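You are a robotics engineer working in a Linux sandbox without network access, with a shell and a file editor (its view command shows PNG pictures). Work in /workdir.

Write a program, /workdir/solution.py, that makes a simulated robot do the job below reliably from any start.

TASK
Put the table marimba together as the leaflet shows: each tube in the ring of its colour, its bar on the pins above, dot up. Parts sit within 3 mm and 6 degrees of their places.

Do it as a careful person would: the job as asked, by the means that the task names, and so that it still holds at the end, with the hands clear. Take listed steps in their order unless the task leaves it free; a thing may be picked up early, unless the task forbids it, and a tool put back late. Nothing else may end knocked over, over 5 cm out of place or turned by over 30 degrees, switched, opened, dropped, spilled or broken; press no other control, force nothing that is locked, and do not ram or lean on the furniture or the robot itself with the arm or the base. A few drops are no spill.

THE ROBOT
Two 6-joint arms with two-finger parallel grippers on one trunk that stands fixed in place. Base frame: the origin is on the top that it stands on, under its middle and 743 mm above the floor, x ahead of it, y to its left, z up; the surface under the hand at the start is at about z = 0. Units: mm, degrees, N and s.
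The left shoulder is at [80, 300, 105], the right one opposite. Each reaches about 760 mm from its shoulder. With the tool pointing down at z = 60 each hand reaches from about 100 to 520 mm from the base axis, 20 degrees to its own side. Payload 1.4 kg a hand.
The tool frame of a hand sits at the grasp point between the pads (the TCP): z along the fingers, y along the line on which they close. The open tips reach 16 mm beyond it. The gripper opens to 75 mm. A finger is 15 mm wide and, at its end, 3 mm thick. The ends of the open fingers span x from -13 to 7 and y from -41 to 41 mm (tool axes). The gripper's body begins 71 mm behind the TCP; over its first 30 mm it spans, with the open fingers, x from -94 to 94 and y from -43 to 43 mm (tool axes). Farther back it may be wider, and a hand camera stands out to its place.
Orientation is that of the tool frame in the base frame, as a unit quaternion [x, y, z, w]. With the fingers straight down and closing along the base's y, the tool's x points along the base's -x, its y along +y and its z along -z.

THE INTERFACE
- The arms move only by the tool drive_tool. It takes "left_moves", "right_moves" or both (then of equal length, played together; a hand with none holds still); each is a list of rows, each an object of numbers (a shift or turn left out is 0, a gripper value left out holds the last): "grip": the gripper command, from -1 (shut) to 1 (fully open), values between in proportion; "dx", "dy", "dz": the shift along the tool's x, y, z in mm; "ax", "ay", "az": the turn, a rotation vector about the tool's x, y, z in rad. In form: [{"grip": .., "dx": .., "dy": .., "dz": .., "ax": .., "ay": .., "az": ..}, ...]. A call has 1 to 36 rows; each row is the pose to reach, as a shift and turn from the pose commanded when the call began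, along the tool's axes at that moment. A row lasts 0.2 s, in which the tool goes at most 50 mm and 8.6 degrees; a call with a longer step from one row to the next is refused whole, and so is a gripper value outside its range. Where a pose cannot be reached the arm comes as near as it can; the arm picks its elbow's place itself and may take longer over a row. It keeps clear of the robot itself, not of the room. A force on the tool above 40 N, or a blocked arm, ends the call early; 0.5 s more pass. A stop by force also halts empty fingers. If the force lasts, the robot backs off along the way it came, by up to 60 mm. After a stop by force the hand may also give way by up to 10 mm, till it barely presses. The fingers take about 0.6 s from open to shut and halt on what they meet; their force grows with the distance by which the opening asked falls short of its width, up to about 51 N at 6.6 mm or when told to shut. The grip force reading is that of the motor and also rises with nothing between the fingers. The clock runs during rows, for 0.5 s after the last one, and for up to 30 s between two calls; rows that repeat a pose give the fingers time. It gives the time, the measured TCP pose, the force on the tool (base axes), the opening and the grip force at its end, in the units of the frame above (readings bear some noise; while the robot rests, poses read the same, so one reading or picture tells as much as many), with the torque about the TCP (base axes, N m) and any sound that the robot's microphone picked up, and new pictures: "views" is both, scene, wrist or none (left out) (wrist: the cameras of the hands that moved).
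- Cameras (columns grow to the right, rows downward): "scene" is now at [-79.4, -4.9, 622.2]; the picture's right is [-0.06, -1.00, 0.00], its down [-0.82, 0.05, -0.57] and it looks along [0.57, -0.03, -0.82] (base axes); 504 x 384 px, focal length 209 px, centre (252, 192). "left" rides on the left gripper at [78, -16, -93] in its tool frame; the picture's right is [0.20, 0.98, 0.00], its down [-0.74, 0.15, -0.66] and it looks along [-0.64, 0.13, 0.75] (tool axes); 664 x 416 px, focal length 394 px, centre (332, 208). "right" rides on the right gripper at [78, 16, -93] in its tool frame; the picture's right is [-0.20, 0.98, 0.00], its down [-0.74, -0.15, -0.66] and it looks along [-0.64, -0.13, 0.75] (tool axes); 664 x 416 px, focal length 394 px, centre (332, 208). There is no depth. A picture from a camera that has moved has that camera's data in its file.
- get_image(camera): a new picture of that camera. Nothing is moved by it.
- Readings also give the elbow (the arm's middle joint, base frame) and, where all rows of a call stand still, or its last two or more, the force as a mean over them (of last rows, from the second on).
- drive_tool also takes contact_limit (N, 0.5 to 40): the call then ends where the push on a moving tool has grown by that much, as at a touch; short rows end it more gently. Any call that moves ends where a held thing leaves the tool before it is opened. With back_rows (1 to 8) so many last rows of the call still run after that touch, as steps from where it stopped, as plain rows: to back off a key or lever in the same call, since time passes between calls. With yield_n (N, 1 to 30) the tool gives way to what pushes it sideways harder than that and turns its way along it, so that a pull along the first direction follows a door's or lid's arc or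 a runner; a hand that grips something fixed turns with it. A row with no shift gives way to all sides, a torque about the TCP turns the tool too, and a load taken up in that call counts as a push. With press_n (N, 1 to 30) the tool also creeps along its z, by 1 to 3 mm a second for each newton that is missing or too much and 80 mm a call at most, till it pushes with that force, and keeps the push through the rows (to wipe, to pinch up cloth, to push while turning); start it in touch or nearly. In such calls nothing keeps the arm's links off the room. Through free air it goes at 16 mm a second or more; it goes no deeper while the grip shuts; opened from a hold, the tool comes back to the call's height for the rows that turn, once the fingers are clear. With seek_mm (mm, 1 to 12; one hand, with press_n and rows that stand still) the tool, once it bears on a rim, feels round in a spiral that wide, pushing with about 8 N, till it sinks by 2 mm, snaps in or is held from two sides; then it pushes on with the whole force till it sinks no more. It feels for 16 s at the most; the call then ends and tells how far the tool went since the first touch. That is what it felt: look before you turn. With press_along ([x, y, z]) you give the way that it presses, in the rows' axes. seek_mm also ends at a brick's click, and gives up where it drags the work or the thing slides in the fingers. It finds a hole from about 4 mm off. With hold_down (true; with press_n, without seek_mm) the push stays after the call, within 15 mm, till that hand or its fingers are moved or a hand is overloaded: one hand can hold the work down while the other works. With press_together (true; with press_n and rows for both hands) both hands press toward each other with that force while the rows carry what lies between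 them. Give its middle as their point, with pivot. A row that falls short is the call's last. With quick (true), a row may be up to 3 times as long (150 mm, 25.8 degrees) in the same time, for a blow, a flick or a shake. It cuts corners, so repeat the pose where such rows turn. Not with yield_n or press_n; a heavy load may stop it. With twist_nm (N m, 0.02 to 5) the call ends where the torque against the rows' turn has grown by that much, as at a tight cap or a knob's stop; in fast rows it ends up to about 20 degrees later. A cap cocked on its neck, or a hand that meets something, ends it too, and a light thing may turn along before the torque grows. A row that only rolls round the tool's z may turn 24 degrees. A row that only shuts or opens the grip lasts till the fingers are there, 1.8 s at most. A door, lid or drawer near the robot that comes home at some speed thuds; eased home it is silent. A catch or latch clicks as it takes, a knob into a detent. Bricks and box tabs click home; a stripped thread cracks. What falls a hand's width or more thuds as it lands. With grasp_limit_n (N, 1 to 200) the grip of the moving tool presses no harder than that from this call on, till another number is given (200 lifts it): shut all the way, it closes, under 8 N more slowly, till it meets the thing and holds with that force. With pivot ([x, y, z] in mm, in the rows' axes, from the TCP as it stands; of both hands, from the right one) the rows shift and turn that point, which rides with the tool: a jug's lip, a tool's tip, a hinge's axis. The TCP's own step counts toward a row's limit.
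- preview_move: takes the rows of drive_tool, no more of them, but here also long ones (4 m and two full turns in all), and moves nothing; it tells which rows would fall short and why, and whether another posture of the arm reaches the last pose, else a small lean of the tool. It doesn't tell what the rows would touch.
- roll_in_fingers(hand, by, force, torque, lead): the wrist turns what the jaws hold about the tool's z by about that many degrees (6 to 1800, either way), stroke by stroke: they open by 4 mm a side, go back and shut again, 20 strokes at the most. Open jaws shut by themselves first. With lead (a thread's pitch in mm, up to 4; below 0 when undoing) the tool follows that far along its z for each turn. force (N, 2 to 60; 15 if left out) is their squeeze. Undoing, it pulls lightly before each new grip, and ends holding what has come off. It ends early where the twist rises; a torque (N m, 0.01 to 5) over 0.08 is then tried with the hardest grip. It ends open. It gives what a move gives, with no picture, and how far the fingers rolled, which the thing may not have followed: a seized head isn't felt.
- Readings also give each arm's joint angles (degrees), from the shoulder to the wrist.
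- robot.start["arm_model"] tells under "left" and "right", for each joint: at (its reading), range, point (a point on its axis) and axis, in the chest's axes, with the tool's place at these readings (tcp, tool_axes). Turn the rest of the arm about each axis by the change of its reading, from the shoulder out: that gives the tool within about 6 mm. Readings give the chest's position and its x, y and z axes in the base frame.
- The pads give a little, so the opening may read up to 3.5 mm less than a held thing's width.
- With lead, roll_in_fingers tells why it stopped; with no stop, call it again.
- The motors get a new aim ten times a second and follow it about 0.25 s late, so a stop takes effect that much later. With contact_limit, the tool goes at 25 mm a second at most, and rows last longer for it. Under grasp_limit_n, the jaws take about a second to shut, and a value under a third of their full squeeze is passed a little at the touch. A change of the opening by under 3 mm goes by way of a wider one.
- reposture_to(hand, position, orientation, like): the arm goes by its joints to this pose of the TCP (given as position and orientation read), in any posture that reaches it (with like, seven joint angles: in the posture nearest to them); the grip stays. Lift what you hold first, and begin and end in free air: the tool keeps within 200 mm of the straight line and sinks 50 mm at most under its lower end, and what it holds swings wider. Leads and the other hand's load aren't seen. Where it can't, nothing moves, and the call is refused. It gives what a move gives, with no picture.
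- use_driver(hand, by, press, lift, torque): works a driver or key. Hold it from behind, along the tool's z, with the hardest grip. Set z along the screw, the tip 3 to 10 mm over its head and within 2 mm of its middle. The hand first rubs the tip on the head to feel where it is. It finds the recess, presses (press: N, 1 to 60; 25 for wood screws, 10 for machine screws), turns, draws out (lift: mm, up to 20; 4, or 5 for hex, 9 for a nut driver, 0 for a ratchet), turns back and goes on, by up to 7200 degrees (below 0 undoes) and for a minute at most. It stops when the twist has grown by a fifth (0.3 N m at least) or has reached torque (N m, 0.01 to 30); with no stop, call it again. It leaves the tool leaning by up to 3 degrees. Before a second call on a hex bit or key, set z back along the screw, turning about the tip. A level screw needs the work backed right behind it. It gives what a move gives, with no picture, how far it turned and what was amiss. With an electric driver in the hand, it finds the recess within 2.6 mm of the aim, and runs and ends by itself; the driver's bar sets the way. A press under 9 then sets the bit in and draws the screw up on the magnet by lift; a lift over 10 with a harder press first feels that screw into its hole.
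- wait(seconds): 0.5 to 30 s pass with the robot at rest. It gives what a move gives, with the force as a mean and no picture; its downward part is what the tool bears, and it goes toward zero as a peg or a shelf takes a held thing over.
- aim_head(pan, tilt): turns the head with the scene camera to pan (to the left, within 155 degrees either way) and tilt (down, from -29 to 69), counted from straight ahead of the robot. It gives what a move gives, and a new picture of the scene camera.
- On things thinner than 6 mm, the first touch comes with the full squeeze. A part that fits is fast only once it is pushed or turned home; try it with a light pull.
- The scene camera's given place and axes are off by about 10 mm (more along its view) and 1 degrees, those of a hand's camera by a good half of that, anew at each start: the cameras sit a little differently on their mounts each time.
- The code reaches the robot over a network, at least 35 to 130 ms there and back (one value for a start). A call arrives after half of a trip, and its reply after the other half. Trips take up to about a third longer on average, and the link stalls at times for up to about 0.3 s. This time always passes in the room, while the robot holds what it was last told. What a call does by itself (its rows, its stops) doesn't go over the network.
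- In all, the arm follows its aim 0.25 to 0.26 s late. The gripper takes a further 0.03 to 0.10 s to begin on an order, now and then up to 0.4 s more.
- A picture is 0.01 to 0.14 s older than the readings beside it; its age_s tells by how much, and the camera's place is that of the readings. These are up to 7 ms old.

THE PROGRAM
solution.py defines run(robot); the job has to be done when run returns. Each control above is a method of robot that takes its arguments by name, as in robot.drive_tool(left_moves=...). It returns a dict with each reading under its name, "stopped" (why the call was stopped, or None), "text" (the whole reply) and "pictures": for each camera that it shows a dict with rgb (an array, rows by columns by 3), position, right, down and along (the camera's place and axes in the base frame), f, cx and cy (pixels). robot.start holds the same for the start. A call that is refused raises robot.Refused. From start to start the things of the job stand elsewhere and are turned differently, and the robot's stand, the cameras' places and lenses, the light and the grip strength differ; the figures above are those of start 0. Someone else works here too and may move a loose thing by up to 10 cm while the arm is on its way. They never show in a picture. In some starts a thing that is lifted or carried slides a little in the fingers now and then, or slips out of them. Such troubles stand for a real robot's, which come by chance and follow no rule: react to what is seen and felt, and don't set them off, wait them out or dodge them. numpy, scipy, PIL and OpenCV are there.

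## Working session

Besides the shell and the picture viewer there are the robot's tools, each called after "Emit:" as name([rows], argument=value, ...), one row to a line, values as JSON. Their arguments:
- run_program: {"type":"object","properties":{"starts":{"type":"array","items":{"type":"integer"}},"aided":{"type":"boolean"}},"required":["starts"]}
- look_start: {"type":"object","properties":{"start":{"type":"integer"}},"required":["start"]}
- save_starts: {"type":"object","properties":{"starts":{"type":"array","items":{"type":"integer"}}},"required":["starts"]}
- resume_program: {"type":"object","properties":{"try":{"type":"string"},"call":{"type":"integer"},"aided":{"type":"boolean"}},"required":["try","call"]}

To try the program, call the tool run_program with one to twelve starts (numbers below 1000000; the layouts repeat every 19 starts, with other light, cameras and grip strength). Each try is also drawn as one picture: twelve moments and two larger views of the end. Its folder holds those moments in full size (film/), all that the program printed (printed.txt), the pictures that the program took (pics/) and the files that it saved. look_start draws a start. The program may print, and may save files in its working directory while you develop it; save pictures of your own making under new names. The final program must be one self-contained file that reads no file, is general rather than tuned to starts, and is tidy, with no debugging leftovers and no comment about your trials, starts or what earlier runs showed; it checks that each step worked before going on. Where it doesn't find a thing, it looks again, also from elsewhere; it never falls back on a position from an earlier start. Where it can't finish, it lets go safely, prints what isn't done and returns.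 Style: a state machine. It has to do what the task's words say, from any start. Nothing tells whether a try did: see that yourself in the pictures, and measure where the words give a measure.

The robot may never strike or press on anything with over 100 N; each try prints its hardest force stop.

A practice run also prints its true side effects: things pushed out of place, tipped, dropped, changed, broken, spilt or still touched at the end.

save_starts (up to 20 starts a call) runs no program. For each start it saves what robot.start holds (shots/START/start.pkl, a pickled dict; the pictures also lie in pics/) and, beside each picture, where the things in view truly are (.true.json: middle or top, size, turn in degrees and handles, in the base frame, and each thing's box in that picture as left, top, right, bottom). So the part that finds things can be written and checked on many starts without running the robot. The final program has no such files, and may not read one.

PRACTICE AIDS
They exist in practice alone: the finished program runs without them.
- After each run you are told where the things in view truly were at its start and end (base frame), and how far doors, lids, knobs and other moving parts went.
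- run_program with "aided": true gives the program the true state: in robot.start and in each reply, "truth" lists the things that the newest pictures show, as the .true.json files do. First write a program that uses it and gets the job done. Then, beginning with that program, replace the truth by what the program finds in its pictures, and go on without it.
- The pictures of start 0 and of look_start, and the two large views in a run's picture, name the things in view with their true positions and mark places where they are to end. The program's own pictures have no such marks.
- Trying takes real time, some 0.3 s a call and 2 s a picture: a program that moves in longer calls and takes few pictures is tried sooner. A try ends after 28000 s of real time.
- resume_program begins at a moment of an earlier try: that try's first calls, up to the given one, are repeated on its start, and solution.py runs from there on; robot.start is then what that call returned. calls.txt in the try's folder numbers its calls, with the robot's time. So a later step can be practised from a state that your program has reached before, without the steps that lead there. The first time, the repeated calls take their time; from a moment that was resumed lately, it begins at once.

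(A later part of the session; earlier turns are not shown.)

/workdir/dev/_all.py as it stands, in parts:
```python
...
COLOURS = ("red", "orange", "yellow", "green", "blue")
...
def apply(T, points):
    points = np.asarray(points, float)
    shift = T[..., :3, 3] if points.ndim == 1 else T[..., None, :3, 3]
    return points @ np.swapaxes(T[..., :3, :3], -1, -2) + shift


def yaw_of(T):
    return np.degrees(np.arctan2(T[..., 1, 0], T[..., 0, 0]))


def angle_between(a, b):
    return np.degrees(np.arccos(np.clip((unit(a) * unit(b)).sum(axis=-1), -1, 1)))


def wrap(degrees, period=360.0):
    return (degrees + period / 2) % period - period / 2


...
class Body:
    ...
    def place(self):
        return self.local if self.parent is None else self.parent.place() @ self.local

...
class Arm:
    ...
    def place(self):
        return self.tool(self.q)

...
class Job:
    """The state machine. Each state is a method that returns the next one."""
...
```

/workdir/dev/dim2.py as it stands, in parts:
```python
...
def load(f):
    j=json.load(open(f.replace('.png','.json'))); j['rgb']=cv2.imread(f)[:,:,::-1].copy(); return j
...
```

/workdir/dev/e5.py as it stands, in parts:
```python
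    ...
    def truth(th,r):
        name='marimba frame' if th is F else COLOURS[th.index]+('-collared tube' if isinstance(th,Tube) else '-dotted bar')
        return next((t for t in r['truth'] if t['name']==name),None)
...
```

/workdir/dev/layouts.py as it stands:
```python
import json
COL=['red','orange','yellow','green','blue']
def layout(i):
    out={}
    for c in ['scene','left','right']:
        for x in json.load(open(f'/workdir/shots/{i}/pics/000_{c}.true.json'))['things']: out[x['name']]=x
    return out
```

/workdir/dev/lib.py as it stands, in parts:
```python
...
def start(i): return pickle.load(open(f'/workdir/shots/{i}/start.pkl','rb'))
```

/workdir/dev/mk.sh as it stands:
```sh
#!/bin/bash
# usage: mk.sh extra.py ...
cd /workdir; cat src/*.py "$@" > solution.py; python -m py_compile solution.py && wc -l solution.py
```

```bash
cd /workdir && cat src/70*.py; cat dev/lib.py; cat dev/e6.py | head -50
```

```text
# ---------------------------------------------------------------- the job

class Job:
    """The state machine. Each state is a method that returns the next one."""

    FINGERTIPS = np.array([[0, 25, 15], [0, -25, 15]], float)
    NUDGES = np.array([(0, 0, 0), (0, 0, 0), (1, 0, 0), (-1, 0, 0), (0, 1, 0), (0, -1, 0),
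                       (1, 1, 0), (-1, -1, 0), (1, -1, 0), (-1, 1, 0)]) * 2.0
    MOST_STEPS, MOST_TROUBLES = 250, 20

    def __init__(self, robot):
        self.robot, self.work = robot, Workplace(robot)
        self.planner = Planner(self.work)
        self.errand, self.drag, self.calibrated = NO_ERRAND, NO_DRAG, False

    def run(self):
        state, troubles = self.wake, 0
        for _ in range(self.MOST_STEPS):
            try:
                state = state()
            except (Trouble, self.robot.Refused) as trouble:
                print(f"{state.__name__}: {trouble}")
                state, troubles = self.recover, troubles + 1
            if state is None:
                return
            if troubles > self.MOST_TROUBLES:
                break
        self.give_up()

    # ---- moves that the states share

    def travel(self, arm, posture, **options):
        """Takes the arm to a posture, once the other arm is out of the way."""
        self.park(self.work.other(arm))
        self.follow_path(arm, posture, **options)

    def follow_path(self, arm, posture, **options):
        path = None if np.isnan(posture).any() else find_path(arm, posture, self.work.obstacles(arm), self.planner.rng)
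        if path is None:
            raise Trouble(f"the {arm.side} arm has no clear way")
        arm.drive(path, **options)
        self.check_load(arm)

    def park(self, *arms):
        for arm in arms:
            if np.abs(arm.q - arm.PARKED).max() > 3:
                self.follow_path(arm, arm.PARKED)

    def check_load(self, arm):
        if arm.load and not -6 < arm.opening - arm.load.width < 3:
            raise Trouble(f"the {arm.load.name} is not in the fingers")

    def look_from(self, arm, lookouts):
        """Goes to the first of the lookouts that has a clear way, and returns the view from there."""
        self.park(self.work.other(arm))
        for _, posture in lookouts[:4]:
            path = find_path(arm, posture, self.work.obstacles(arm), self.planner.rng)
            if path is not None:
                arm.drive(path, opening=None if arm.load else 75, look=True)
                self.check_load(arm)
                return self.work.hand_view(arm)
        raise Trouble(f"the {arm.side} arm has no place to look from")

    def look_at_frame(self, arm, **options):
        points = apply(self.work.frame.place(), LANDMARKS)
        view = self.look_from(arm, self.planner.lookouts(arm, points, np.ones(len(points)), **options))
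        self.watch_load(arm, view)
        self.work.scan(view)
        return view

    def watch(self, arm, thing):
        """Fits a thing in the hand's picture, and fails if it is not there."""
        if self.work.track(self.work.hand_view(arm), thing) is False:
            thing.found = False
            raise Trouble(f"the {thing.name} is not where it was")

    def watch_load(self, arm, view):
        if arm.load:
            arm.load.doubt(spread(0.15, 0.15))
            if not self.work.track(view, arm.load):
                raise Trouble(f"the {arm.load.name} has shifted in the fingers")

    def close_in(self, arm, thing, approach, stand_off, opening):
        """Brings the open fingers around a thing, aiming anew from each picture."""
        def goal(back):
            return thing.place() @ approach @ pose(-back * Z)

        self.travel(arm, arm.solve(goal(stand_off)), opening=opening, look=True)
        for back in (stand_off, 25):
            if back < stand_off:
                arm.settle(goal(back), self.FINGERTIPS, 2.0)
            before = goal(0)
            self.watch(arm, thing)
            if miss(before, goal(0), self.FINGERTIPS) > 25:
                raise Trouble(f"the {thing.name} has been moved")
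        arm.line_to(goal(0), pace=0.6, touching=True)
        if miss(arm.place(), goal(0), self.FINGERTIPS) > 4:
            raise Trouble(f"the fingers do not get around the {thing.name}")
        arm.settle(goal(0), self.FINGERTIPS, 1.2, 2)

    def back_off(self, arm, distance=60.0, **options):
        """Draws the hand back along its fingers."""
        arm.line_to(arm.place() @ pose(-15 * Z), pace=0.6, touching=True)
        arm.drive([raised(arm, arm.place() @ pose((15 - distance) * Z), 0 * Z, 0)], **options)

    def let_go(self, arm, parent, place, covariance, opening):
        part, arm.load = arm.load, None
        part.put(parent, place, covariance)
        arm.set_opening(opening)
        self.back_off(arm, look=True)

    # ---- the states

    def wake(self):
        """Learns how the cameras sit on the hands, and folds the arms up out of the scene camera's view."""
        for arm in self.work.arms:
            if not arm.fit_fingers(arm.picture()):
                print(f"The {arm.side} camera does not show its fingers well.")
            folded = np.r_[arm.q[0], arm.PARKED[1:]]
            arm.drive([arm.q - [0, 30, 0, 0, 0, 0], folded, arm.PARKED])
        return self.survey

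    def survey(self):
        """Finds the frame, the wall and the leaflet with the scene camera."""
        work = self.work
        self.park(*work.arms)
        work.scenes.clear()
        for pan, tilt in ((0, 55), (25, 45), (-25, 45), (0, 68)):
            view = work.scene_view(pan, tilt)
            if not (work.frame.found and work.track(view, work.frame, SCENE_FIT)):
                work.find_frame(view, SCENE_FIT)
            work.map_table()
            work.fences = work.table.fences() or work.fences
            if work.frame.found and work.fences:
                return self.choose if self.calibrated else self.calibrate
        raise Trouble("the frame or the wall behind the table does not show")

    def calibrate(self):
        """Learns each arm's errors from views of the frame."""
        for arm in self.work.arms:
            for roll in ((-30, 30), (45, 110), (-110, -45)):
                self.look_at_frame(arm, roll=roll, height=190.0)
        self.calibrated = True
        return self.survey

    def search(self):
        """Looks for lost parts with the hands' cameras, first where the scene camera shows wood or nothing."""
        work, table = self.work, self.work.table
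        top = table.within(np.r_[table.GRID[table.room(~table.bare) > 25], work.footholds])
        feet = np.array([arm.chain.foot for arm in work.arms])
        near = np.linalg.norm(table.GRID[:, :, None] - feet, axis=-1).min(axis=-1) < 800
        free = clearance(table.GRID + 30 * Z, MAST + work.fences + work.solids()) > 10
        likely = np.where(table.seen, np.where(table.bare, 0.003, np.where(table.wooden, 1.0, 0.2)), 0.08)
        weights = cv2.blur(likely * (top & near & free), (3, 3))[1::3, 1::3]
        points, weights = table.GRID[1::3, 1::3][weights > 1e-4] + 35 * Z, weights[weights > 1e-4]
        for _ in range(14):
            options = {arm: self.planner.lookouts(arm, points, weights) or [(0, None)] for arm in work.arms}
            arm = max(options, key=lambda arm: options[arm][0][0] * (1 if np.allclose(arm.q, arm.PARKED, atol=3) else 1.6))
            view = self.look_from(arm, options[arm])
            work.scan(view)
            if all(part.found for part in work.parts):
                return self.choose
            eye = arm.camera.place()
            seen = sharpness(eye, view.picture, points) * ~hidden(eye[:3, 3], points, work.frame.obstacles())
            weights = weights * (1 - 0.9 * np.clip(3 * seen, 0, 1))
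        raise Trouble("not found: " + ", ".join(part.name for part in work.parts if not part.found))

    def choose(self):
        """Decides what comes next."""
        work, planner = self.work, self.planner
        fresh = all(np.allclose(arm.q, arm.PARKED, atol=3) for arm in work.arms) and work.scenes
        if not all(thing.found for thing in work.things):
            return self.search if fresh and work.frame.found else self.survey
        if not work.loose():
            return self.inspect
        part, frame = work.loose()[0], work.frame.place()
        out_of_reach = planner.reach_cost(frame) > 5
        self.errand = NO_ERRAND if out_of_reach else planner.direct(part)
        if self.errand.cost < 18:
            return self.fetch
        if not fresh:
            return self.survey
        if out_of_reach:
            self.drag = planner.drag()
            if np.isinf(self.drag.cost):
                raise Trouble("the frame can't be brought within reach")
            in_the_way = planner.in_the_way(self.drag.poses)
            if not in_the_way:
                return self.drag_frame
            self.errand = planner.relay(in_the_way[0], self.drag.poses[-1], planner.swept(self.drag.poses))
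        else:
            self.errand = cheapest([self.errand, planner.relay(part, frame, [])])
            if np.isinf(self.errand.cost):
                self.errand = planner.make_room(part)
        if np.isinf(self.errand.cost):
            raise Trouble(f"no hand can take the {part.name} to its place")
        return self.fetch

    def drag_frame(self):
        """Pulls the frame nearer by an end board."""
        frame, (_, arm, grasp, poses) = self.work.frame, self.drag
        self.look_at_frame(arm, then=arm.solve(poses[0] @ grasp @ pose(-35 * Z)))
        if miss(frame.place(), poses[0], FOOTPRINT) > 15:
            return self.choose
        self.close_in(arm, frame, grasp, 35, BOARD_OPENING)
        arm.set_opening(0)
        if abs(arm.opening + 2 - (END_OUT - END_IN)) > 4:
            raise Trouble("the fingers have missed the end board")
        hold = inverse(frame.place()) @ arm.place()
        arm.drive(arm.solve(poses[1:] @ hold), pace=0.3, touching=True)
        frame.put(None, flat_pose(*apply(arm.place() @ inverse(hold), 0 * Z)[:2], 0, yaw_of(poses[-1])), standing(12, 5))
        arm.line_to(arm.place(), touching=True)
        arm.set_opening(BOARD_OPENING)
        self.back_off(arm, 45)
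        self.look_at_frame(arm, then=arm.q)
        return self.choose

    def fetch(self):
        """Takes the errand's part."""
        work, (_, part, arm, grasp, approach, spot) = self.work, self.errand
        before = [thing.place() for thing in work.things]
        points = apply(part.place(), np.r_[[0 * Z], circle(0 * Z, 70, ANY, 8).points])
        then = arm.solve(part.place() @ approach @ pose(-STAND_OFF * Z))
        work.scan(self.look_from(arm, self.planner.lookouts(arm, points, np.r_[8, np.ones(8)], then)))
        if any(not thing.found or np.linalg.norm(thing.place()[:3, 3] - T[:3, 3]) > 20 for thing, T in zip(work.things, before)):
            return self.choose
        self.close_in(arm, part, approach, STAND_OFF, PICK_OPENING)
        arm.set_opening(0)
        part.put(arm, inverse(grasp), carried(grasp, spread((2, 0.7, 2), (1.0, 0.7, 1.0))))
        arm.load = part
        self.check_load(arm)
        arm.line_to(pose(30 * Z) @ arm.place(), pace=0.6)
        self.check_load(arm)
        work.scenes.clear()
        return self.seat if spot is None else self.set_down

    def set_down(self):
        """Puts the held part on the table."""
        work, arm = self.work, self.errand.arm
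        part = arm.load
        self.watch_load(arm, work.hand_view(arm))
        place = self.planner.setting_down(arm, self.errand.spot)
        self.travel(arm, arm.solve(pose(30 * Z) @ place @ inverse(part.local)), look=True)
        self.watch_load(arm, work.hand_view(arm))
        keys = apply(part.local, part.keys)
        arm.settle(pose(6 * Z) @ place @ inverse(part.local), keys, 1.5)
        arm.line_to(pose(-1.5 * Z) @ place @ inverse(part.local), pace=0.3, touching=True)
        now = part.place()
        self.let_go(arm, None, part.on_table(*now[:2, 3], yaw_of(now)), standing(3, 2), PICK_OPENING)
        self.watch(arm, part)
        return self.choose

    def seat(self):
        """Puts the held part into its seat: lines it up just above, feels it in, and lets it down."""
        work, frame, arm = self.work, self.work.frame, self.errand.arm
        part = arm.load

        def goal(height, nudge=0.0):
            return pose(height * Z + nudge) @ frame.place() @ part.seat @ spin @ inverse(part.local)

        spin = self.planner.seating(arm, part, inverse(part.local)[None], frame.place())[1][0]
        self.look_at_frame(arm, then=arm.solve(goal(part.entry + HOVER)), height=115.0)
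        (cost,), (spin,) = self.planner.seating(arm, part, inverse(part.local)[None], frame.place())
        if np.isinf(cost):
            return self.set_down
        keys = apply(part.local, part.keys)
        rise = PIN_Z + 18 - apply(goal(part.entry + HOVER), keys)[:, 2].min()
        self.travel(arm, raised(arm, goal(part.entry + HOVER), keys.mean(axis=0), rise), look=True)
        for nudge in self.NUDGES:
            for n in range(4):
                view = work.hand_view(arm)
                self.watch_load(arm, view)
                self.watch(arm, frame)
                keys = apply(part.local, part.keys)
                off = miss(arm.place(), goal(part.entry + HOVER, nudge), keys)
                arm.settle(goal(part.entry + HOVER, nudge), keys, 0.6, 5)
                if off < 3:
                    break
            arm.line_to(goal(part.entry - 9, nudge), pace=0.3, touching=True)
            if (apply(arm.place(), keys) - apply(goal(part.entry - 9), keys))[:, 2].max() < 4.5:
                break
            arm.line_to(goal(part.entry + HOVER), pace=0.5)
        else:
            raise Trouble(f"the {part.name} does not go in")
        release = part.release(inverse(part.local))
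        arm.line_to(goal(release - 1, nudge), pace=0.5, touching=True)
        self.check_load(arm)
        if (apply(arm.place(), keys) - apply(goal(release), keys))[:, 2].max() > 8:
            raise Trouble(f"the {part.name} is stuck")
        self.let_go(arm, frame, part.seat @ spin, spread(1.5, 1.5), RELEASE_OPENING)
        return self.verify

    def verify(self):
        """Checks that the part sits in its seat."""
        work, arm, part = self.work, self.errand.arm, self.errand.part
        self.watch(arm, work.frame)
        self.watch(arm, part)
        if not part.in_seat():
            raise Trouble(f"the {part.name} does not sit right")
        work.frame.seated.append(part)
        print(f"The {part.name} is in place.")
        return self.choose

    def inspect(self):
        """Takes a last look at the bars and clears the hands away."""
        work, arm = self.work, self.errand.arm
        view = self.look_at_frame(arm)
        for part in work.parts[5:]:
            work.frame.seated.remove(part)
            part.doubt(spread(1, 1))
            part.found = work.track(view, part) is not False
            if not (part.found and part.in_seat()):
                raise Trouble(f"the {part.name} does not sit right")
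            work.frame.seated.append(part)
        self.park(*work.arms)
        print("The marimba is put together.")

    def recover(self):
        """Gets the hands free and away, so that the job can go on from a new survey."""
        for arm in self.work.arms:
            if arm.load and -6 < arm.opening - arm.load.width < 3:
                self.errand = self.errand._replace(spot=None)
                bottom = apply(arm.load.place(), arm.load.keys)[:, 2].min()
                if self.work.frame.found and clearance(arm.load.place()[None, :3, 3], self.work.frame.obstacles(), 130.0)[0] < 125:
                    arm.drive([raised(arm, arm.place(), 0 * Z, np.clip(PIN_Z + 15 - bottom, 0, 140))], pace=0.5)
                return self.set_down
            if arm.load:
                arm.load.put(None, arm.load.on_table(*arm.place()[:2, 3]), standing(50, 20))
                arm.load.found, arm.load = False, None
            if np.abs(arm.q - arm.PARKED).max() > 3:
                if arm.opening < BOARD_OPENING - 3:
                    arm.set_opening(BOARD_OPENING)
                self.back_off(arm, 45)
        return self.survey

    def give_up(self):
        print("Not in place:", ", ".join(part.name for part in self.work.loose()))


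def run(robot):
    Job(robot).run()
import glob,pickle,json,sys,time,os
_src=''.join(open(f).read() for f in sorted(glob.glob('/workdir/src/*.py')))
exec(compile(_src,'/workdir/dev/_all.py','exec'),globals()); open('/workdir/dev/_all.py','w').write(_src)
np.set_printoptions(linewidth=200,suppress=True,precision=2)
def draw(pic,model,T,im=None,s=2,col=(255,255,255)):
    if im is None: im=cv2.resize(pic.rgb[:,:,::-1],None,fx=s,fy=s,interpolation=cv2.INTER_CUBIC)
    Q=apply(T,model.points); uv=pic.project(Q)
    for u in uv[pic.open_at(uv)&(Q[:,2]>20)]: cv2.circle(im,tuple((((u+.5)*s-.5)*16).astype(int).tolist()),12,col,-1,16,4)
    return im
def sheet(ims,cols,name='a'):
    ims=list(ims); H=max(i.shape[0] for i in ims);W=max(i.shape[1] for i in ims)
    ims=[cv2.copyMakeBorder(i,0,H-i.shape[0],0,W-i.shape[1],0) for i in ims]
    while len(ims)%cols: ims.append(ims[0]*0)
    cv2.imwrite(f'/workdir/view/{name}.png',np.vstack([np.hstack(ims[j:j+cols]) for j in range(0,len(ims),cols)]))
def label(im,t): cv2.putText(im,str(t),(3,14),0,0.5,(0,255,255),1,16); return im
def start(i): return pickle.load(open(f'/workdir/shots/{i}/start.pkl','rb'))

import pickle
def run(robot):
    B=Belief(); arms=[Arm(robot,s,B) for s in('left','right')]; rng=np.random.default_rng(int(robot.start['pictures']['scene']['f']*1000))
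    LOG=[]; TR={t['name']:t for t in robot.start['truth']}
    def note(r):
        TR.update({t['name']:t for t in r['truth']})
    F=Frame(B); F.found=True
    for a in arms: a.fit_fingers(a.picture()); a.drive([a.q-[0,35,0,0,0,0]])
    def scene(pan,tilt):
        r=robot.aim_head(pan=pan,tilt=tilt); note(r); LOG.append(dict(cam='scene',shot=r['pictures']['scene'],q=[a.q for a in arms],truth=dict(TR)))
    PARK=np.array([-25,-30,95,75,90,0.])
    scene(0,40)
    for a in arms: a.drive([PARK])
    for pan in(40,-40): scene(pan,55)
    scene(0,55)
    def obstacles(a):
        t=TR['marimba frame']; F.local=flat_pose(*t['centre'][:2],0,t['yaw']); t=TR.get('leaflet') or dict(centre=[835,240],yaw=-135); L=flat_pose(*t['centre'][:2],0,t['yaw']+90)
        o=arms[a is arms[0]]; c,r=arm_balls(o,o.q,75)
        return MAST+arm_foot(o)+F.obstacles()+moved(L,[box((-100,-215,0),(100,215,270))])+moved(flat_pose(*t['centre'][:2],0,round((t['yaw']+90)/45)*45),[box((60,-2000,0),(300,2000,900))])+[cylinder(x,y,z-s,z+s,s) for (x,y,z),s in zip(c[-14:],r[-14:])]
    for a in arms:
        Q=rng.uniform((-60,-45,25,10,45,-110),(110,55,140,84,135,110),(6000,6)); g,h=room_for(a,Q,obstacles(a),75); Q=Q[(g>40)&(h>150)&(h<330)]
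        C=a.tool(Q)@a.camera.local; pts=np.array([t['centre'][:2]+[t['foot_top_z'][1]] for n,t in TR.items() if 'tube' in n or 'bar' in n or 'frame' in n]); w=np.ones(len(pts))
        v=apply(inverse(C),pts); pic=Picture(robot.start['pictures'][a.side]); pic=pic.but(pic.covered(inverse(a.camera.local),hand_hulls(75)))
        d=C[:,None,:3,3]-pts; seen=pic.open_at(pic.project(v),25)&(v[...,2]>50)&(np.linalg.norm(d,axis=2)<560)&(unit(d)[...,2]>.55)
        for k in range(5):
            j=((seen@w)-np.abs(Q-a.q).max(axis=1)/150).argmax(); w=w*np.where(seen[j],.3,1)
            p=find_path(a,Q[j],obstacles(a))
            if p is None: seen[j]=False; continue
            a.drive(p); r=robot.get_image(camera=a.side); note(r); a.shot=r['pictures'][a.side]
            LOG.append(dict(cam=a.side,shot=a.shot,q=a.q,opening=a.opening,truth=dict(TR),now=[t['name'] for t in r['truth']]))
        a.drive(find_path(a,PARK,obstacles(a)))
    pickle.dump((robot.start,LOG),open('log.pkl','wb'))
```

```bash
cd /workdir && python -c "
import pickle,json,glob
s,L=pickle.load(open('runs/016_start12/log.pkl','rb'))
for t in s['truth']: print(t)
print(s.keys())
"; cat dev/data.py; cat dev/pl1.py; ls runs/016_start12; head -20 runs/016_start12/calls.txt
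```

```text
{'name': 'marimba frame', 'centre': [290.0, 153.0, 81.0], 'size': [328.0, 170.0, 162.0], 'yaw': -1.0, 'tilt': 0, 'foot_top_z': [0.0, 162.0]}
{'name': 'red-collared tube', 'centre': [357.0, 622.0, 53.0], 'size': [36.0, 36.0, 106.0], 'yaw': 51.0, 'tilt': 0, 'foot_top_z': [0.0, 106.0]}
{'name': 'red-dotted bar', 'centre': [414.0, -325.0, 8.0], 'size': [36.0, 190.0, 15.0], 'yaw': 63.0, 'tilt': 0, 'foot_top_z': [0.0, 15.0]}
{'name': 'orange-collared tube', 'centre': [210.0, -115.0, 47.0], 'size': [36.0, 36.0, 94.0], 'yaw': 16.0, 'tilt': 0, 'foot_top_z': [0.0, 94.0]}
{'name': 'orange-dotted bar', 'centre': [356.0, 342.0, 8.0], 'size': [36.0, 179.0, 15.0], 'yaw': -32.0, 'tilt': 0, 'foot_top_z': [0.0, 15.0]}
{'name': 'yellow-dotted bar', 'centre': [555.0, 4.0, 8.0], 'size': [36.0, 168.0, 15.0], 'yaw': -160.0, 'tilt': 0, 'foot_top_z': [0.0, 15.0]}
{'name': 'green-collared tube', 'centre': [162.0, 308.0, 35.0], 'size': [36.0, 36.0, 70.0], 'yaw': -55.0, 'tilt': 0, 'foot_top_z': [0.0, 70.0]}
{'name': 'green-dotted bar', 'centre': [400.0, -53.0, 8.0], 'size': [36.0, 157.0, 15.0], 'yaw': -94.0, 'tilt': 0, 'foot_top_z': [0.0, 15.0]}
{'name': 'blue-collared tube', 'centre': [369.0, -153.0, 31.0], 'size': [36.0, 36.0, 62.0], 'yaw': 13.0, 'tilt': 0, 'foot_top_z': [0.0, 62.0]}
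{'name': 'blue-dotted bar', 'centre': [303.0, 716.0, 8.0], 'size': [36.0, 146.0, 15.0], 'yaw': -113.0, 'tilt': 0, 'foot_top_z': [0.0, 15.0]}
{'name': 'marimba mallet', 'centre': [640.0, -270.0, 11.0], 'size': [26.0, 221.0, 22.0], 'yaw': -95.0, 'tilt': 0, 'foot_top_z': [0.0, 22.0]}
{'name': 'marimba mallet', 'centre': [640.0, -220.0, 11.0], 'size': [26.0, 221.0, 22.0], 'yaw': -86.0, 'tilt': 0, 'foot_top_z': [0.0, 22.0]}
{'name': 'leaflet', 'centre': [620.0, 567.0, 133.0], 'size': [420.0, 193.0, 265.0], 'yaw': -87.0, 'tilt': 0, 'foot_top_z': [0.0, 265.0]}
{'name': 'beeswax tin lid', 'centre': [660.0, -40.0, 27.0], 'size': [81.0, 81.0, 10.0], 'yaw': -90.0, 'tilt': 0, 'foot_top_z': [22.0, 32.0]}
{'name': 'beeswax tin', 'centre': [660.0, -40.0, 15.0], 'size': [72.0, 72.0, 30.0], 'yaw': -90.0, 'tilt': 0, 'foot_top_z': [0.0, 30.0]}
dict_keys(['stopped', 'text', 'time', 'left_position', 'left_orientation', 'left_contact_force', 'left_moment', 'left_gripper_width', 'left_gripper_force', 'left_joint angles', 'left_elbow', 'right_position', 'right_orientation', 'right_contact_force', 'right_moment', 'right_gripper_width', 'right_gripper_force', 'right_joint angles', 'right_elbow', 'chest position', 'chest axes', 'head pan, tilt', 'truth', 'pictures', 'arm_model'])
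from lib import *
RUNS=[17,12,2,8,19,22,29,34]
def survey(i): return pickle.load(open(f'/workdir/runs/016_start{i}/log.pkl','rb'))
def tname(th): return 'marimba frame' if isinstance(th,Frame) else COLOURS[th.index]+('-collared tube' if isinstance(th,Tube) else '-dotted bar')
def world(st,TR,sd=(1,.7)):
    class R: start=st
    B=Belief(); arms={s:Arm(R,s,B) for s in('left','right')}
    things=[Frame(B)]+[Tube(B,k) for k in range(5)]+[Bar(B,k) for k in range(5)]
    for a in arms.values(): a.fit_fingers(a.picture())
    for th in things:
        t=TR.get(tname(th))
        if t: th.put(None,flat_pose(*t['centre'][:2],0,t['yaw']) if isinstance(th,Frame) else th.on_table(*t['centre'][:2],t['yaw']+90),standing(*sd)); th.found=True
    return B,arms,things
from lib import *
from layouts import layout
import data
EXTRA={}
def full_layout(i):
    L={}
    for k in range(i%19,59,19): L.update(layout(k))
    for k in data.RUNS:
        if k%19==i%19: L.update(data.survey(k)[1][-1]['truth'])
    return L
def truth_work(i):
    w=Workplace(type('R',(),dict(start=start(i)))); L=full_layout(i)
    for a in w.arms: a.q=a.PARKED.copy()
    for th in w.things:
        t=L.get(data.tname(th))
        if t: th.local=flat_pose(*t['centre'][:2],0,t['yaw']) if th is w.frame else th.on_table(*t['centre'][:2],t['yaw']+90); th.found=True; w.footholds.append(th.local[:3,3])
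    tin=L['beeswax tin lid']; Wl=flat_pose(*tin['centre'][:2],0,tin['yaw']+90); t=L.get('leaflet')
    P=flat_pose(*t['centre'][:2],0,t['yaw']+90) if t else Wl@pose((-30,590,0))
    w.fences=moved(Wl@pose((160,0,0)),[box((-10,-3000,0),(500,3000,1500))])+moved(P@pose((-96,0,0))@turned(Y,20),[box((-8,-230,-10),(130,230,300))])
    tb=w.table; tb.seen[:]=True; G=apply(inverse(Wl),tb.GRID); tb.bare[:]=(G[...,0]<160)&(G[...,0]>-740)&(G[...,1]>-420)&(G[...,1]<880)&(np.hypot(G[...,0],G[...,1])>45)&~((abs(G[...,0]+20)<115)&(abs(G[...,1]+205)<40))
    return w
if __name__=='__main__':
  for i in map(int,sys.argv[1:]):
    w=truth_work(i); P=Planner(w); t=time.time(); F=w.frame.place(); rc=P.reach_cost(F); out=[f'{i}: reach {rc:.1f}']
    missing=[p for p in w.parts if not p.found]
    for p in missing: p.local=pose((2000,2000,0))
    if rc>5:
        d=P.drag(); out.append(f'DRAG {d.cost:.1f}')
        if np.isfinite(d.cost):
            out.append(f'{d.arm.side} n{len(d.poses)-1} yaw{wrap(yaw_of(d.poses[-1])-yaw_of(F)):.0f} r{P.reach_cost(d.poses[-1]):.1f} ({time.time()-t:.0f}s)')
            for p in P.in_the_way(d.poses):
                e=P.relay(p,d.poses[-1],P.swept(d.poses)); out.append(f'[{p.name} {e.cost:.0f}]')
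                if np.isfinite(e.cost): p.local=e.spot
            w.frame.local=F=d.poses[-1]
    for p in w.parts:
        if p in missing: out.append('?')
        else:
            e=P.direct(p); s=''
            if e.cost>18:
                e2=P.relay(p,F,[]); s=f'{e.cost:.0f}~{e2.cost:.0f}>'
                if e2.cost<e.cost: p.local=e2.spot; e=P.direct(p)
            out.append(s+(f'{e.arm.side[0].upper()}{e.cost:.0f}/p{angle_between(e.grasp[:3,2],-Z):.0f}' if np.isfinite(e.cost) else 'FAIL'))
        p.put(w.frame,p.seat,spread(1,1)); p.found=True; w.frame.seated.append(p)
    print(*out,f'{time.time()-t:.0f}s',flush=True)
calls.txt
film
film.png
log.pkl
pics
printed.txt
solution.py
1 3.1 s drive_tool
2 6.2 s drive_tool
3 7.5 s aim_head
4 9.7 s drive_tool
5 12.0 s drive_tool
6 13.6 s aim_head
7 15.6 s aim_head
8 17.2 s aim_head
9 22.6 s drive_tool
10 22.8 s get_image
11 25.7 s drive_tool
12 25.8 s get_image
13 30.1 s drive_tool
14 30.3 s get_image
15 32.2 s drive_tool
16 32.3 s get_image
17 37.6 s drive_tool
18 37.8 s get_image
19 42.3 s drive_tool
20 46.5 s drive_tool
```

```bash
cd /workdir && ls runs/016_start12/pics | head -8; cat > dev/log.py <<'EOF'


import pickle as _pk, time as _tm, traceback as _tb
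class _Rec:
    def __init__(s, robot):
        s.r=robot; s.start=robot.start; s.Refused=robot.Refused; s.log=[]; s.truth={t['name']:t for t in robot.start.get('truth',[])}; s.t=0; s.fresh=set()
    def __getattr__(s,name):
        def call(**kw):
            try: r=getattr(s.r,name)(**kw)
            except s.r.Refused as e:
                s.log.append((name,kw,str(e))); raise
            s.log.append((name,kw,{**r,'pictures':{c:{k:v for k,v in p.items() if k!='rgb'} for c,p in r['pictures'].items()}}))
            if r['pictures']:
                s.truth.update({t['name']:t for t in r.get('truth',[])}); s.fresh={t['name'] for t in r.get('truth',[])}
            s.t=r.get('time',s.t); s.last=r
            return r
        return call
def _tname(th): return 'marimba frame' if isinstance(th,Frame) else COLOURS[th.index]+('-collared tube' if isinstance(th,Tube) else '-dotted bar')
_LINES=[]
_print=print
def _say(*a): _LINES.append(' '.join(map(str,a)))
def _instrument(job,rec):
    def where(): return f'[{len(rec.log)} {rec.t:.0f}s]'
    def wrapstate(name):
        f=getattr(Job,name)
        def g():
            t=_tm.process_time(); _say(where(),name, *(describe() if name in('fetch',) else ()))
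            try: return f(job)
            finally:
                if _tm.process_time()-t>15: _say(f'      cpu {_tm.process_time()-t:.0f}')
        g.__name__=name; setattr(job,name,g)
    def describe():
        e=job.errand; return (e.part.name,e.arm.side,f'cost {e.cost:.1f} pitch {angle_between(e.grasp[:3,2],-Z):.0f}', 'seat' if e.spot is None else f'spot {e.spot[:2,3].round()}')
    for n in 'wake survey calibrate search choose drag_frame fetch set_down seat verify inspect recover rescue right_up'.split():
        if hasattr(Job,n): wrapstate(n)
    w=job.work; tr=w.track; cf=w.confirm
    def err(th):
        t=rec.truth.get(_tname(th))
        if not t: return ''
        c=apply(th.place(),(0,0,81 if th is w.frame else -th.height/2)); d=c-t['centre']
        y='' if isinstance(th,Tube) else f" yaw {wrap(yaw_of(th.place())-t['yaw']-(0 if th is w.frame else 90),180):.1f}"
        return f"err {d.round(1)}{y}"
    learn=w.belief.learn; st={}
    def l2(cam,th,fit): st['fit']=fit; return learn(cam,th,fit)
    w.belief.learn=l2
    def track(view,th,*a,**k):
        st.clear(); r=tr(view,th,*a,**k); f=st.get('fit')
        if r is not None or th is w.frame: _say('    ',where(),'track',th.name,r,f'q {f.quality:.2f} s {f.support:.0f}' if f else '',err(th))
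        return r
    def confirm(view,th,*a,**k):
        st.clear(); r=cf(view,th,*a,**k); f=st.get('fit')
        if r: _say('    ',where(),'FOUND',th.name,f'q {f.quality:.2f} s {f.support:.0f}' if f else '',err(th))
        return r
    w.track=track; w.confirm=confirm
    g=globals()
    def p(*a): _say('!!',where(),*a); _print(where(),*a)
    g['print']=p
def run(robot):
    rec=_Rec(robot); job=Job(rec); _instrument(job,rec)
    try: job.run()
    except Exception:
        _say(_tb.format_exc()); _print(_tb.format_exc()[-900:])
    finally:
        open('trace.txt','w').write('\n'.join(_LINES)+'\n'); _pk.dump((robot.start,rec.log),open('log.pkl','wb'))
EOF
dev/mk.sh dev/log.py
```

```text
000_left.json
000_left.png
000_right.json
000_right.png
000_scene.json
000_scene.png
004_scene.json
004_scene.png
1999 solution.py
```

Emit:
run_program(starts=[13], aided=true)

```text
start 13: the program ran to its end; ended at 560 s after 238 calls; force stops 0; side effects: mb bar orange is still touched; picture: runs/017_start13/film.png
truly, at the start (base frame, mm): marimba frame middle [247.0, 30.0, 81.0], turned -9.0 degrees; red-collared tube middle [365.0, 400.0, 53.0], turned 86.0 degrees; red-dotted bar middle [535.0, -109.0, 8.0], turned 115.0 degrees; orange-collared tube middle [425.0, -266.0, 47.0], turned -131.0 degrees; orange-dotted bar middle [330.0, 210.0, 8.0], turned -78.0 degrees; yellow-collared tube middle [220.0, 337.0, 40.0], turned -40.0 degrees; yellow-dotted bar middle [228.0, -559.0, 8.0], turned 59.0 degrees; green-collared tube middle [289.0, 336.0, 35.0], turned 23.0 degrees; green-dotted bar middle [239.0, -240.0, 8.0], turned -7.0 degrees; blue-dotted bar middle [240.0, 491.0, 8.0], turned -57.0 degrees; leaflet middle [602.0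, 269.0, 133.0], turned -99.0 degrees; beeswax tin lid middle [660.0, -240.0, 27.0], turned -90.0 degrees; beeswax tin middle [660.0, -240.0, 15.0], turned -90.0 degrees; marimba mallet middle [640.0, -420.0, 11.0], turned -86.0 degrees
truly, at the end (base frame, mm): marimba frame middle [247.0, 30.0, 81.0], turned -9.0 degrees; red-collared tube middle [136.0, 47.0, 85.0], turned -5.0 degrees; red-dotted bar middle [136.0, 46.0, 149.0], turned 171.0 degrees; orange-collared tube middle [191.0, 40.0, 91.0], turned -70.0 degrees; orange-dotted bar middle [214.0, 70.0, 224.0], turned 165.0 degrees; yellow-collared tube middle [246.0, 30.0, 99.0], turned -154.0 degrees; yellow-dotted bar middle [228.0, -559.0, 8.0], turned 59.0 degrees; green-collared tube middle [302.0, 21.0, 103.0], turned -47.0 degrees; green-dotted bar middle [239.0, -240.0, 8.0], turned -7.0 degrees; blue-collared tube middle [357.0, 13.0, 107.0], turned 130.0 degrees; blue-dotted bar middle [240.0, 491.0, 8.0], turned -57.0 degrees; leaflet middle [602.0, 269.0, 133.0], turned -99.0 degrees
[55 220s] The red tube is in place.
[80 270s] The orange tube is in place.
[109 329s] The yellow tube is in place.
[132 377s] The green tube is in place.
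[160 436s] The blue tube is in place.
[186 492s] The red bar is in place.
[198 523s] seat: the orange bar has shifted in the fingers
[200 525s] set_down: the orange bar has shifted in the fingers
[202 527s] set_down: the orange bar has shifted in the fingers
[204 529s] set_down: the orange bar has shifted in the fingers
[206 531s] set_down: the orange bar has shifted in the fingers
[208 533s] set_down: the orange bar has shifted in the fingers
[210 534s] set_down: the orange bar has shifted in the fingers
[212 536s] set_down: the orange bar has shifted in the fingers
[214 538s] set_down: the orange bar has shifted in the fingers
[216 540s] set_down: the orange bar has shifted in the fingers
[218 542s] set_down: the orange bar has shifted in the fingers
[220 544s] set_down: the orange bar has shifted in the fingers
[222 545s] set_down: the orange bar has shifted in the fingers
[224 547s] set_down: the orange bar has shifted in the fingers
[226 549s] set_down: the orange bar has shifted in the fingers
[228 551s] set_down: the orange bar has shifted in the fingers
[230 553s] set_down: the orange bar has shifted in the fingers
[232 554s] set_down: the orange bar has shifted in the fingers
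[234 556s] set_down: the orange bar has shifted in the fingers
[236 558s] set_down: the orange bar has shifted in the fingers
[238 560s] set_down: the orange bar has shifted in the fingers
[238 560s] Not in place: orange bar, yellow bar, green bar, blue bar
```

```bash
cd /workdir && cat runs/017_start13/trace.txt | head -230
```

```text
[0 0s] wake
[2 10s] survey
     [4 13s] FOUND frame q 0.80 s 145 err [ 3.7 -6.4  0. ] yaw 0.5
[4 13s] calibrate
     [5 19s] track frame True q 0.90 s 506 err [-4.4 -4.8 -0. ] yaw 0.9
     [5 19s] FOUND green bar q 0.98 s 47 err [-0.4 -7.6 -0.5] yaw 0.5
     [6 24s] track frame True q 0.86 s 467 err [-7.1 -4.5  0. ] yaw -0.1
     [6 24s] FOUND red bar q 0.98 s 39 err [-7.5 -5.3 -0.5] yaw -0.1
     [8 35s] track frame True q 0.89 s 365 err [-6.6 -5.8  0.1] yaw 0.1
     [8 35s] FOUND orange bar q 1.00 s 56 err [-6.3 -4.9 -0.5] yaw 0.8
     [10 49s] track frame True q 0.88 s 404 err [-5.4 -3.8  0.1] yaw 0.1
     [11 57s] track frame True q 0.93 s 436 err [-5.4 -1.7  0.1] yaw 0.2
     [13 67s] track frame True q 0.88 s 421 err [-5.5 -1.7  0.1] yaw 0.2
     [13 67s] FOUND green tube q 0.91 s 28 err [-6.4 -0.9 -0. ]
     [13 67s] FOUND yellow tube q 0.83 s 27 err [-6.8 -1.  -0.5]
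[13 67s] survey
     [15 77s] track frame None  err [-5.5 -1.8  0.1] yaw 0.2
     [16 79s] FOUND frame q 0.79 s 144 err [-5.3 -1.8 -0. ] yaw 0.3
[16 79s] choose
[16 79s] search
     [17 86s] track frame True q 1.00 s 34 err [-5.6 -0.8 -0. ] yaw 0.4
     [17 86s] track orange bar True q 1.00 s 62 err [-6.7  0.1 -0.5] yaw 0.9
     [19 99s] track frame None  err [-5.7 -0.9 -0. ] yaw 0.4
     [19 99s] track green bar True q 0.68 s 39 err [-3.7 -4.  -0.5] yaw 0.1
     [19 99s] FOUND orange tube q 1.00 s 55 err [-1.8 -2.2  0. ]
     [21 112s] track frame None  err [-5.5 -0.7 -0. ] yaw 0.4
     [21 112s] track green tube True q 1.00 s 64 err [-8.2  1.9 -0. ]
     [21 112s] track orange bar True q 1.00 s 102 err [-6.9  0.8 -0.6] yaw 0.9
     [22 120s] track frame None  err [-5.7 -0.2 -0. ] yaw 0.4
     [22 120s] track green bar True q 0.61 s 46 err [-4.1 -3.1 -0.4] yaw 0.2
     [22 120s] FOUND blue tube q 0.91 s 37 err [-2.2 -5.9 -0. ]
     [22 120s] FOUND yellow bar q 0.98 s 54 err [-1.  -6.6 -0.5] yaw 0.6
     [23 127s] track frame True q 0.77 s 86 err [-5.8  0.2 -0. ] yaw 0.5
     [23 127s] track yellow tube True q 1.00 s 60 err [-8.7  1.3 -0.5]
     [23 127s] track orange bar True q 0.73 s 83 err [-5.9  1.5 -0.6] yaw 0.8
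     [25 140s] track frame None  err [-4.9  0.2  0. ] yaw 0.5
     [26 149s] track frame True q 0.82 s 219 err [-5.2 -0.   0. ] yaw 0.4
     [27 154s] track frame None  err [-5.2 -0.   0. ] yaw 0.4
     [27 154s] track orange tube True q 1.00 s 64 err [-1.8 -2.1 -0. ]
     [27 154s] track green bar True q 0.94 s 31 err [-3.9 -3.  -0.5] yaw 0.1
     [29 164s] track frame None  err [-5.5 -0.2  0.1] yaw 0.4
     [30 170s] track frame True q 0.93 s 94 err [-5.7  0.   0.1] yaw 0.4
     [30 170s] track yellow tube True q 0.85 s 36 err [-7.8  1.  -0.5]
     [30 170s] track green tube True q 0.97 s 38 err [-7.6  1.1  0. ]
     [30 170s] track orange bar True q 0.81 s 30 err [-6.1  1.3 -0.6] yaw 0.7
     [30 170s] FOUND red tube q 0.91 s 39 err [-7.2  1.7 -0. ]
     [30 170s] FOUND blue bar q 1.00 s 39 err [-8.8  1.  -0.5] yaw 0.3
      cpu 18
[30 170s] choose
[30 170s] fetch red tube left cost 4.3 pitch 20 seat
     [32 179s] track frame None  err [-5.3 -0.2  0. ] yaw 0.4
     [32 179s] track red tube True q 1.00 s 80 err [-7.   2.2 -0. ]
     [33 181s] track red tube True q 1.00 s 107 err [-7.3  1.9  0. ]
     [35 183s] track red tube True q 0.99 s 133 err [-7.6  1.7  0. ]
[39 190s] seat
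     [40 196s] track red tube True q 0.92 s 122 err [-5.8 -2.1  0.9]
     [40 196s] track frame True q 0.88 s 485 err [-5.3 -0.2  0. ] yaw 0.4
     [41 199s] track red tube True q 0.96 s 127 err [-4.  -0.   0.4]
     [41 199s] track frame True q 0.88 s 350 err [-5.3 -0.3  0. ] yaw 0.4
     [47 206s] track red tube True q 0.96 s 128 err [-5.2 -0.6  0.8]
     [47 206s] track frame True q 0.90 s 441 err [-5.3 -0.4  0. ] yaw 0.4
[55 220s] verify
     [55 220s] track frame True q 0.92 s 444 err [-5.4 -0.4  0. ] yaw 0.4
     [55 220s] track red tube True q 0.97 s 83 err [-5.7 -0.6  1.3]
!! [55 220s] The red tube is in place.
[55 220s] choose
[55 220s] fetch orange tube right cost 4.4 pitch 20 seat
     [57 229s] track frame None  err [-5.4 -0.4  0. ] yaw 0.4
     [57 229s] track orange tube True q 1.00 s 84 err [-2.7 -1.6  0. ]
     [57 229s] track red bar True q 1.00 s 72 err [-4.5 -0.8 -0.6] yaw 0.2
     [58 232s] track orange tube True q 1.00 s 109 err [-4.  -1.4 -0. ]
     [60 233s] track orange tube True q 1.00 s 134 err [-4.4 -1.7 -0. ]
[64 240s] seat
     [65 245s] track orange tube True q 0.97 s 127 err [-5.3 -1.1  0.5]
     [65 245s] track frame True q 0.91 s 393 err [-6.3 -0.6 -0. ] yaw 0.3
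     [66 248s] track orange tube True q 0.91 s 119 err [-7.5 -0.  -0.7]
     [66 248s] track frame True q 0.86 s 265 err [-6.2 -0.6 -0. ] yaw 0.3
     [71 255s] track orange tube True q 0.94 s 123 err [-5.7 -2.3  1.1]
     [71 255s] track frame True q 0.88 s 400 err [-6.2 -0.6 -0. ] yaw 0.3
[80 270s] verify
     [80 270s] track frame True q 0.86 s 449 err [-6.1 -0.7 -0. ] yaw 0.3
     [80 270s] track orange tube True q 0.92 s 82 err [-5.9 -1.7  1.5]
!! [80 270s] The orange tube is in place.
[80 270s] choose
[80 270s] fetch yellow tube left cost 4.0 pitch 15 seat
     [82 279s] track frame None  err [-6.1 -0.7 -0. ] yaw 0.3
     [82 279s] track yellow tube True q 0.97 s 79 err [-7.9  0.3 -0.4]
     [82 279s] track green tube True q 1.00 s 73 err [-7.7  0.5  0.1]
     [83 282s] track yellow tube True q 0.98 s 99 err [-8.1  0.2 -0.4]
     [87 287s] track yellow tube True q 0.98 s 120 err [-8.2  0.3 -0.4]
[91 294s] seat
     [92 300s] track yellow tube True q 0.75 s 87 err [-7.1 -1.4  1.4]
     [92 300s] track frame True q 0.84 s 405 err [-6.3 -0.7 -0.1] yaw 0.3
     [93 304s] track yellow tube True q 0.93 s 108 err [-5.8  0.2  0.1]
     [93 304s] track frame True q 0.88 s 316 err [-6.3 -0.7 -0.1] yaw 0.3
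     [99 313s] track yellow tube True q 0.82 s 95 err [-6.1 -0.   0.7]
     [99 313s] track frame True q 0.84 s 376 err [-6.4 -0.6 -0.1] yaw 0.3
[109 329s] verify
     [109 329s] track frame True q 0.86 s 405 err [-6.6 -0.5 -0.1] yaw 0.3
     [109 329s] track yellow tube True q 0.98 s 85 err [-6.7 -0.4  0.7]
!! [109 329s] The yellow tube is in place.
[109 329s] choose
[109 329s] fetch green tube left cost 4.0 pitch 15 seat
     [110 334s] track frame None  err [-6.6 -0.5 -0.1] yaw 0.3
     [110 334s] track green tube True q 1.00 s 74 err [-7.3  0.6  0. ]
     [111 338s] track green tube True q 1.00 s 99 err [-7.1  1.   0.1]
     [113 340s] track green tube True q 1.00 s 119 err [-7.1  0.9  0.1]
[118 348s] seat
     [119 353s] track green tube True q 0.87 s 99 err [-5.8 -1.   0.6]
     [119 353s] track frame True q 0.85 s 368 err [-5.5 -0.4 -0.1] yaw 0.3
     [120 357s] track green tube True q 0.92 s 105 err [-4.   1.5  0.1]
     [120 357s] track frame True q 0.85 s 200 err [-5.6 -0.3 -0.1] yaw 0.3
     [126 366s] track green tube True q 0.93 s 106 err [-6.4 -0.1  0.6]
     [126 366s] track frame True q 0.88 s 268 err [-5.6 -0.3 -0.1] yaw 0.3
[132 377s] verify
     [132 377s] track frame True q 0.87 s 295 err [-5.7 -0.2 -0.1] yaw 0.3
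     [132 377s] track green tube True q 0.97 s 86 err [-5.4  0.4  1.5]
!! [132 377s] The green tube is in place.
[132 377s] choose
[132 377s] fetch blue tube right cost 4.8 pitch 20 seat
     [134 386s] track frame None  err [-5.7 -0.2 -0.1] yaw 0.3
     [134 386s] track blue tube True q 0.91 s 69 err [-3.3 -3.6  0.1]
     [134 386s] track yellow bar True q 0.95 s 91 err [-2.7 -4.  -0.5] yaw 0.4
     [135 388s] track blue tube True q 0.96 s 95 err [-3.3 -3.3  0.1]
     [137 390s] track blue tube True q 0.92 s 110 err [-4.9 -3.9  0.2]
[142 398s] seat
     [143 405s] track blue tube True q 0.90 s 100 err [-5.1 -1.5  0.9]
     [143 405s] track frame True q 0.90 s 342 err [-6.2 -1.3 -0.2] yaw 0.2
     [143 405s] track orange bar True q 0.96 s 55 err [-6.6 -0.1 -0.6] yaw 0.6
     [144 410s] track blue tube True q 0.97 s 112 err [-4.5 -2.9  0.2]
     [144 410s] track frame True q 0.74 s 94 err [-6.2 -1.2 -0.2] yaw 0.2
     [150 419s] track blue tube True q 0.97 s 112 err [-6.  -2.3  1. ]
     [150 419s] track frame True q 0.72 s 148 err [-6.2 -1.2 -0.2] yaw 0.2
[160 436s] verify
     [160 436s] track frame True q 0.72 s 183 err [-6.2 -1.2 -0.2] yaw 0.2
     [160 436s] track blue tube True q 0.95 s 84 err [-6.1 -1.8  1.6]
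!! [160 436s] The blue tube is in place.
[160 436s] choose
[160 436s] fetch red bar right cost 2.6 pitch 15 seat
     [161 442s] track frame None  err [-6.2 -1.2 -0.2] yaw 0.2
     [161 442s] track red bar True q 0.98 s 99 err [-4.9 -1.  -0.6] yaw 0.0
     [162 444s] track red bar True q 0.99 s 108 err [-5.3 -1.2 -0.6] yaw 0.1
     [164 446s] track red bar True q 0.95 s 124 err [-5.3 -1.2 -0.6] yaw 0.1
[168 453s] seat
     [169 460s] track red bar True q 0.85 s 91 err [-5.2  0.5  0. ] yaw -16.4
     [169 460s] track frame True q 0.87 s 368 err [-6.2 -1.2 -0.2] yaw 0.2
     [170 465s] track red bar True q 0.88 s 93 err [-7.7  0.7 -0.8] yaw 0.0
     [170 465s] track frame True q 0.78 s 205 err [-6.2 -1.2 -0.2] yaw 0.2
     [176 475s] track red bar True q 0.86 s 91 err [-4.4 -0.3 -0.5] yaw 0.1
     [176 475s] track frame True q 0.81 s 199 err [-6.2 -1.3 -0.2] yaw 0.2
[186 492s] verify
     [186 492s] track frame True q 0.79 s 258 err [-6.2 -1.2 -0.2] yaw 0.2
     [186 492s] track red bar True q 0.93 s 103 err [-5.6 -0.1 -0.5] yaw -0.0
!! [186 492s] The red bar is in place.
[186 492s] choose
[186 492s] fetch orange bar left cost 2.3 pitch 10 seat
     [188 503s] track frame True q 0.89 s 133 err [-6.1 -1.4 -0.2] yaw 0.2
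     [188 503s] track orange bar True q 1.00 s 104 err [-6.7 -0.2 -0.6] yaw 0.6
     [189 505s] track orange bar True q 0.97 s 109 err [-6.6 -0.2 -0.7] yaw 0.6
     [192 508s] track orange bar True q 0.97 s 127 err [-6.7 -0.1 -0.7] yaw 0.6
[197 516s] seat
     [198 523s] track orange bar False  err [-5.7 -2.4 -1. ] yaw -0.0
!! [198 523s] seat: the orange bar has shifted in the fingers
[198 523s] recover
[199 525s] set_down
     [200 525s] track orange bar False  err [-5.4 -2.2 -1. ] yaw -0.0
!! [200 525s] set_down: the orange bar has shifted in the fingers
[200 525s] recover
[201 527s] set_down
     [202 527s] track orange bar False  err [-5.5 -2.3 -1. ] yaw -0.1
!! [202 527s] set_down: the orange bar has shifted in the fingers
[202 527s] recover
[203 529s] set_down
     [204 529s] track orange bar False  err [-5.6 -2.4 -1. ] yaw -0.1
!! [204 529s] set_down: the orange bar has shifted in the fingers
[204 529s] recover
[205 531s] set_down
     [206 531s] track orange bar False  err [-5.7 -2.4 -1. ] yaw -0.1
!! [206 531s] set_down: the orange bar has shifted in the fingers
[206 531s] recover
[207 533s] set_down
     [208 533s] track orange bar False  err [-5.7 -2.4 -1. ] yaw -0.1
!! [208 533s] set_down: the orange bar has shifted in the fingers
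[208 533s] recover
[209 534s] set_down
     [210 534s] track orange bar False  err [-5.7 -2.5 -1. ] yaw -0.1
!! [210 534s] set_down: the orange bar has shifted in the fingers
[210 534s] recover
[211 536s] set_down
     [212 536s] track orange bar False  err [-5.3 -2.2 -1. ] yaw -0.1
!! [212 536s] set_down: the orange bar has shifted in the fingers
[212 536s] recover
[213 538s] set_down
     [214 538s] track orange bar False  err [-5.3 -2.2 -1. ] yaw -0.1
!! [214 538s] set_down: the orange bar has shifted in the fingers
[214 538s] recover
[215 540s] set_down
     [216 540s] track orange bar False  err [-5.4 -2.2 -1. ] yaw -0.1
!! [216 540s] set_down: the orange bar has shifted in the fingers
[216 540s] recover
[217 542s] set_down
     [218 542s] track orange bar False  err [-5.4 -2.2 -1. ] yaw -0.1
!! [218 542s] set_down: the orange bar has shifted in the fingers
[218 542s] recover
[219 544s] set_down
     [220 544s] track orange bar False  err [-5.4 -2.2 -1. ] yaw -0.1
!! [220 544s] set_down: the orange bar has shifted in the fingers
[220 544s] recover
[221 545s] set_down
     [222 545s] track orange bar False  err [-5.4 -2.2 -1. ] yaw -0.1
!! [222 545s] set_down: the orange bar has shifted in the fingers
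[222 545s] recover
[223 547s] set_down
     [224 547s] track orange bar False  err [-5.4 -2.2 -1. ] yaw -0.1
!! [224 547s] set_down: the orange bar has shifted in the fingers
[224 547s] recover
[225 549s] set_down
     [226 549s] track orange bar False  err [-5.4 -2.2 -0.9] yaw -0.1
!! [226 549s] set_down: the orange bar has shifted in the fingers
[226 549s] recover
[227 551s] set_down
     [228 551s] track orange bar False  err [-5.4 -2.2 -0.9] yaw -0.1
!! [228 551s] set_down: the orange bar has shifted in the fingers
[228 551s] recover
[229 553s] set_down
     [230 553s] track orange bar False  err [-5.5 -2.  -0.9] yaw -0.1
!! [230 553s] set_down: the orange bar has shifted in the fingers
[230 553s] recover
[231 554s] set_down
     [232 554s] track orange bar False  err [-5.5 -2.  -0.9] yaw -0.1
```

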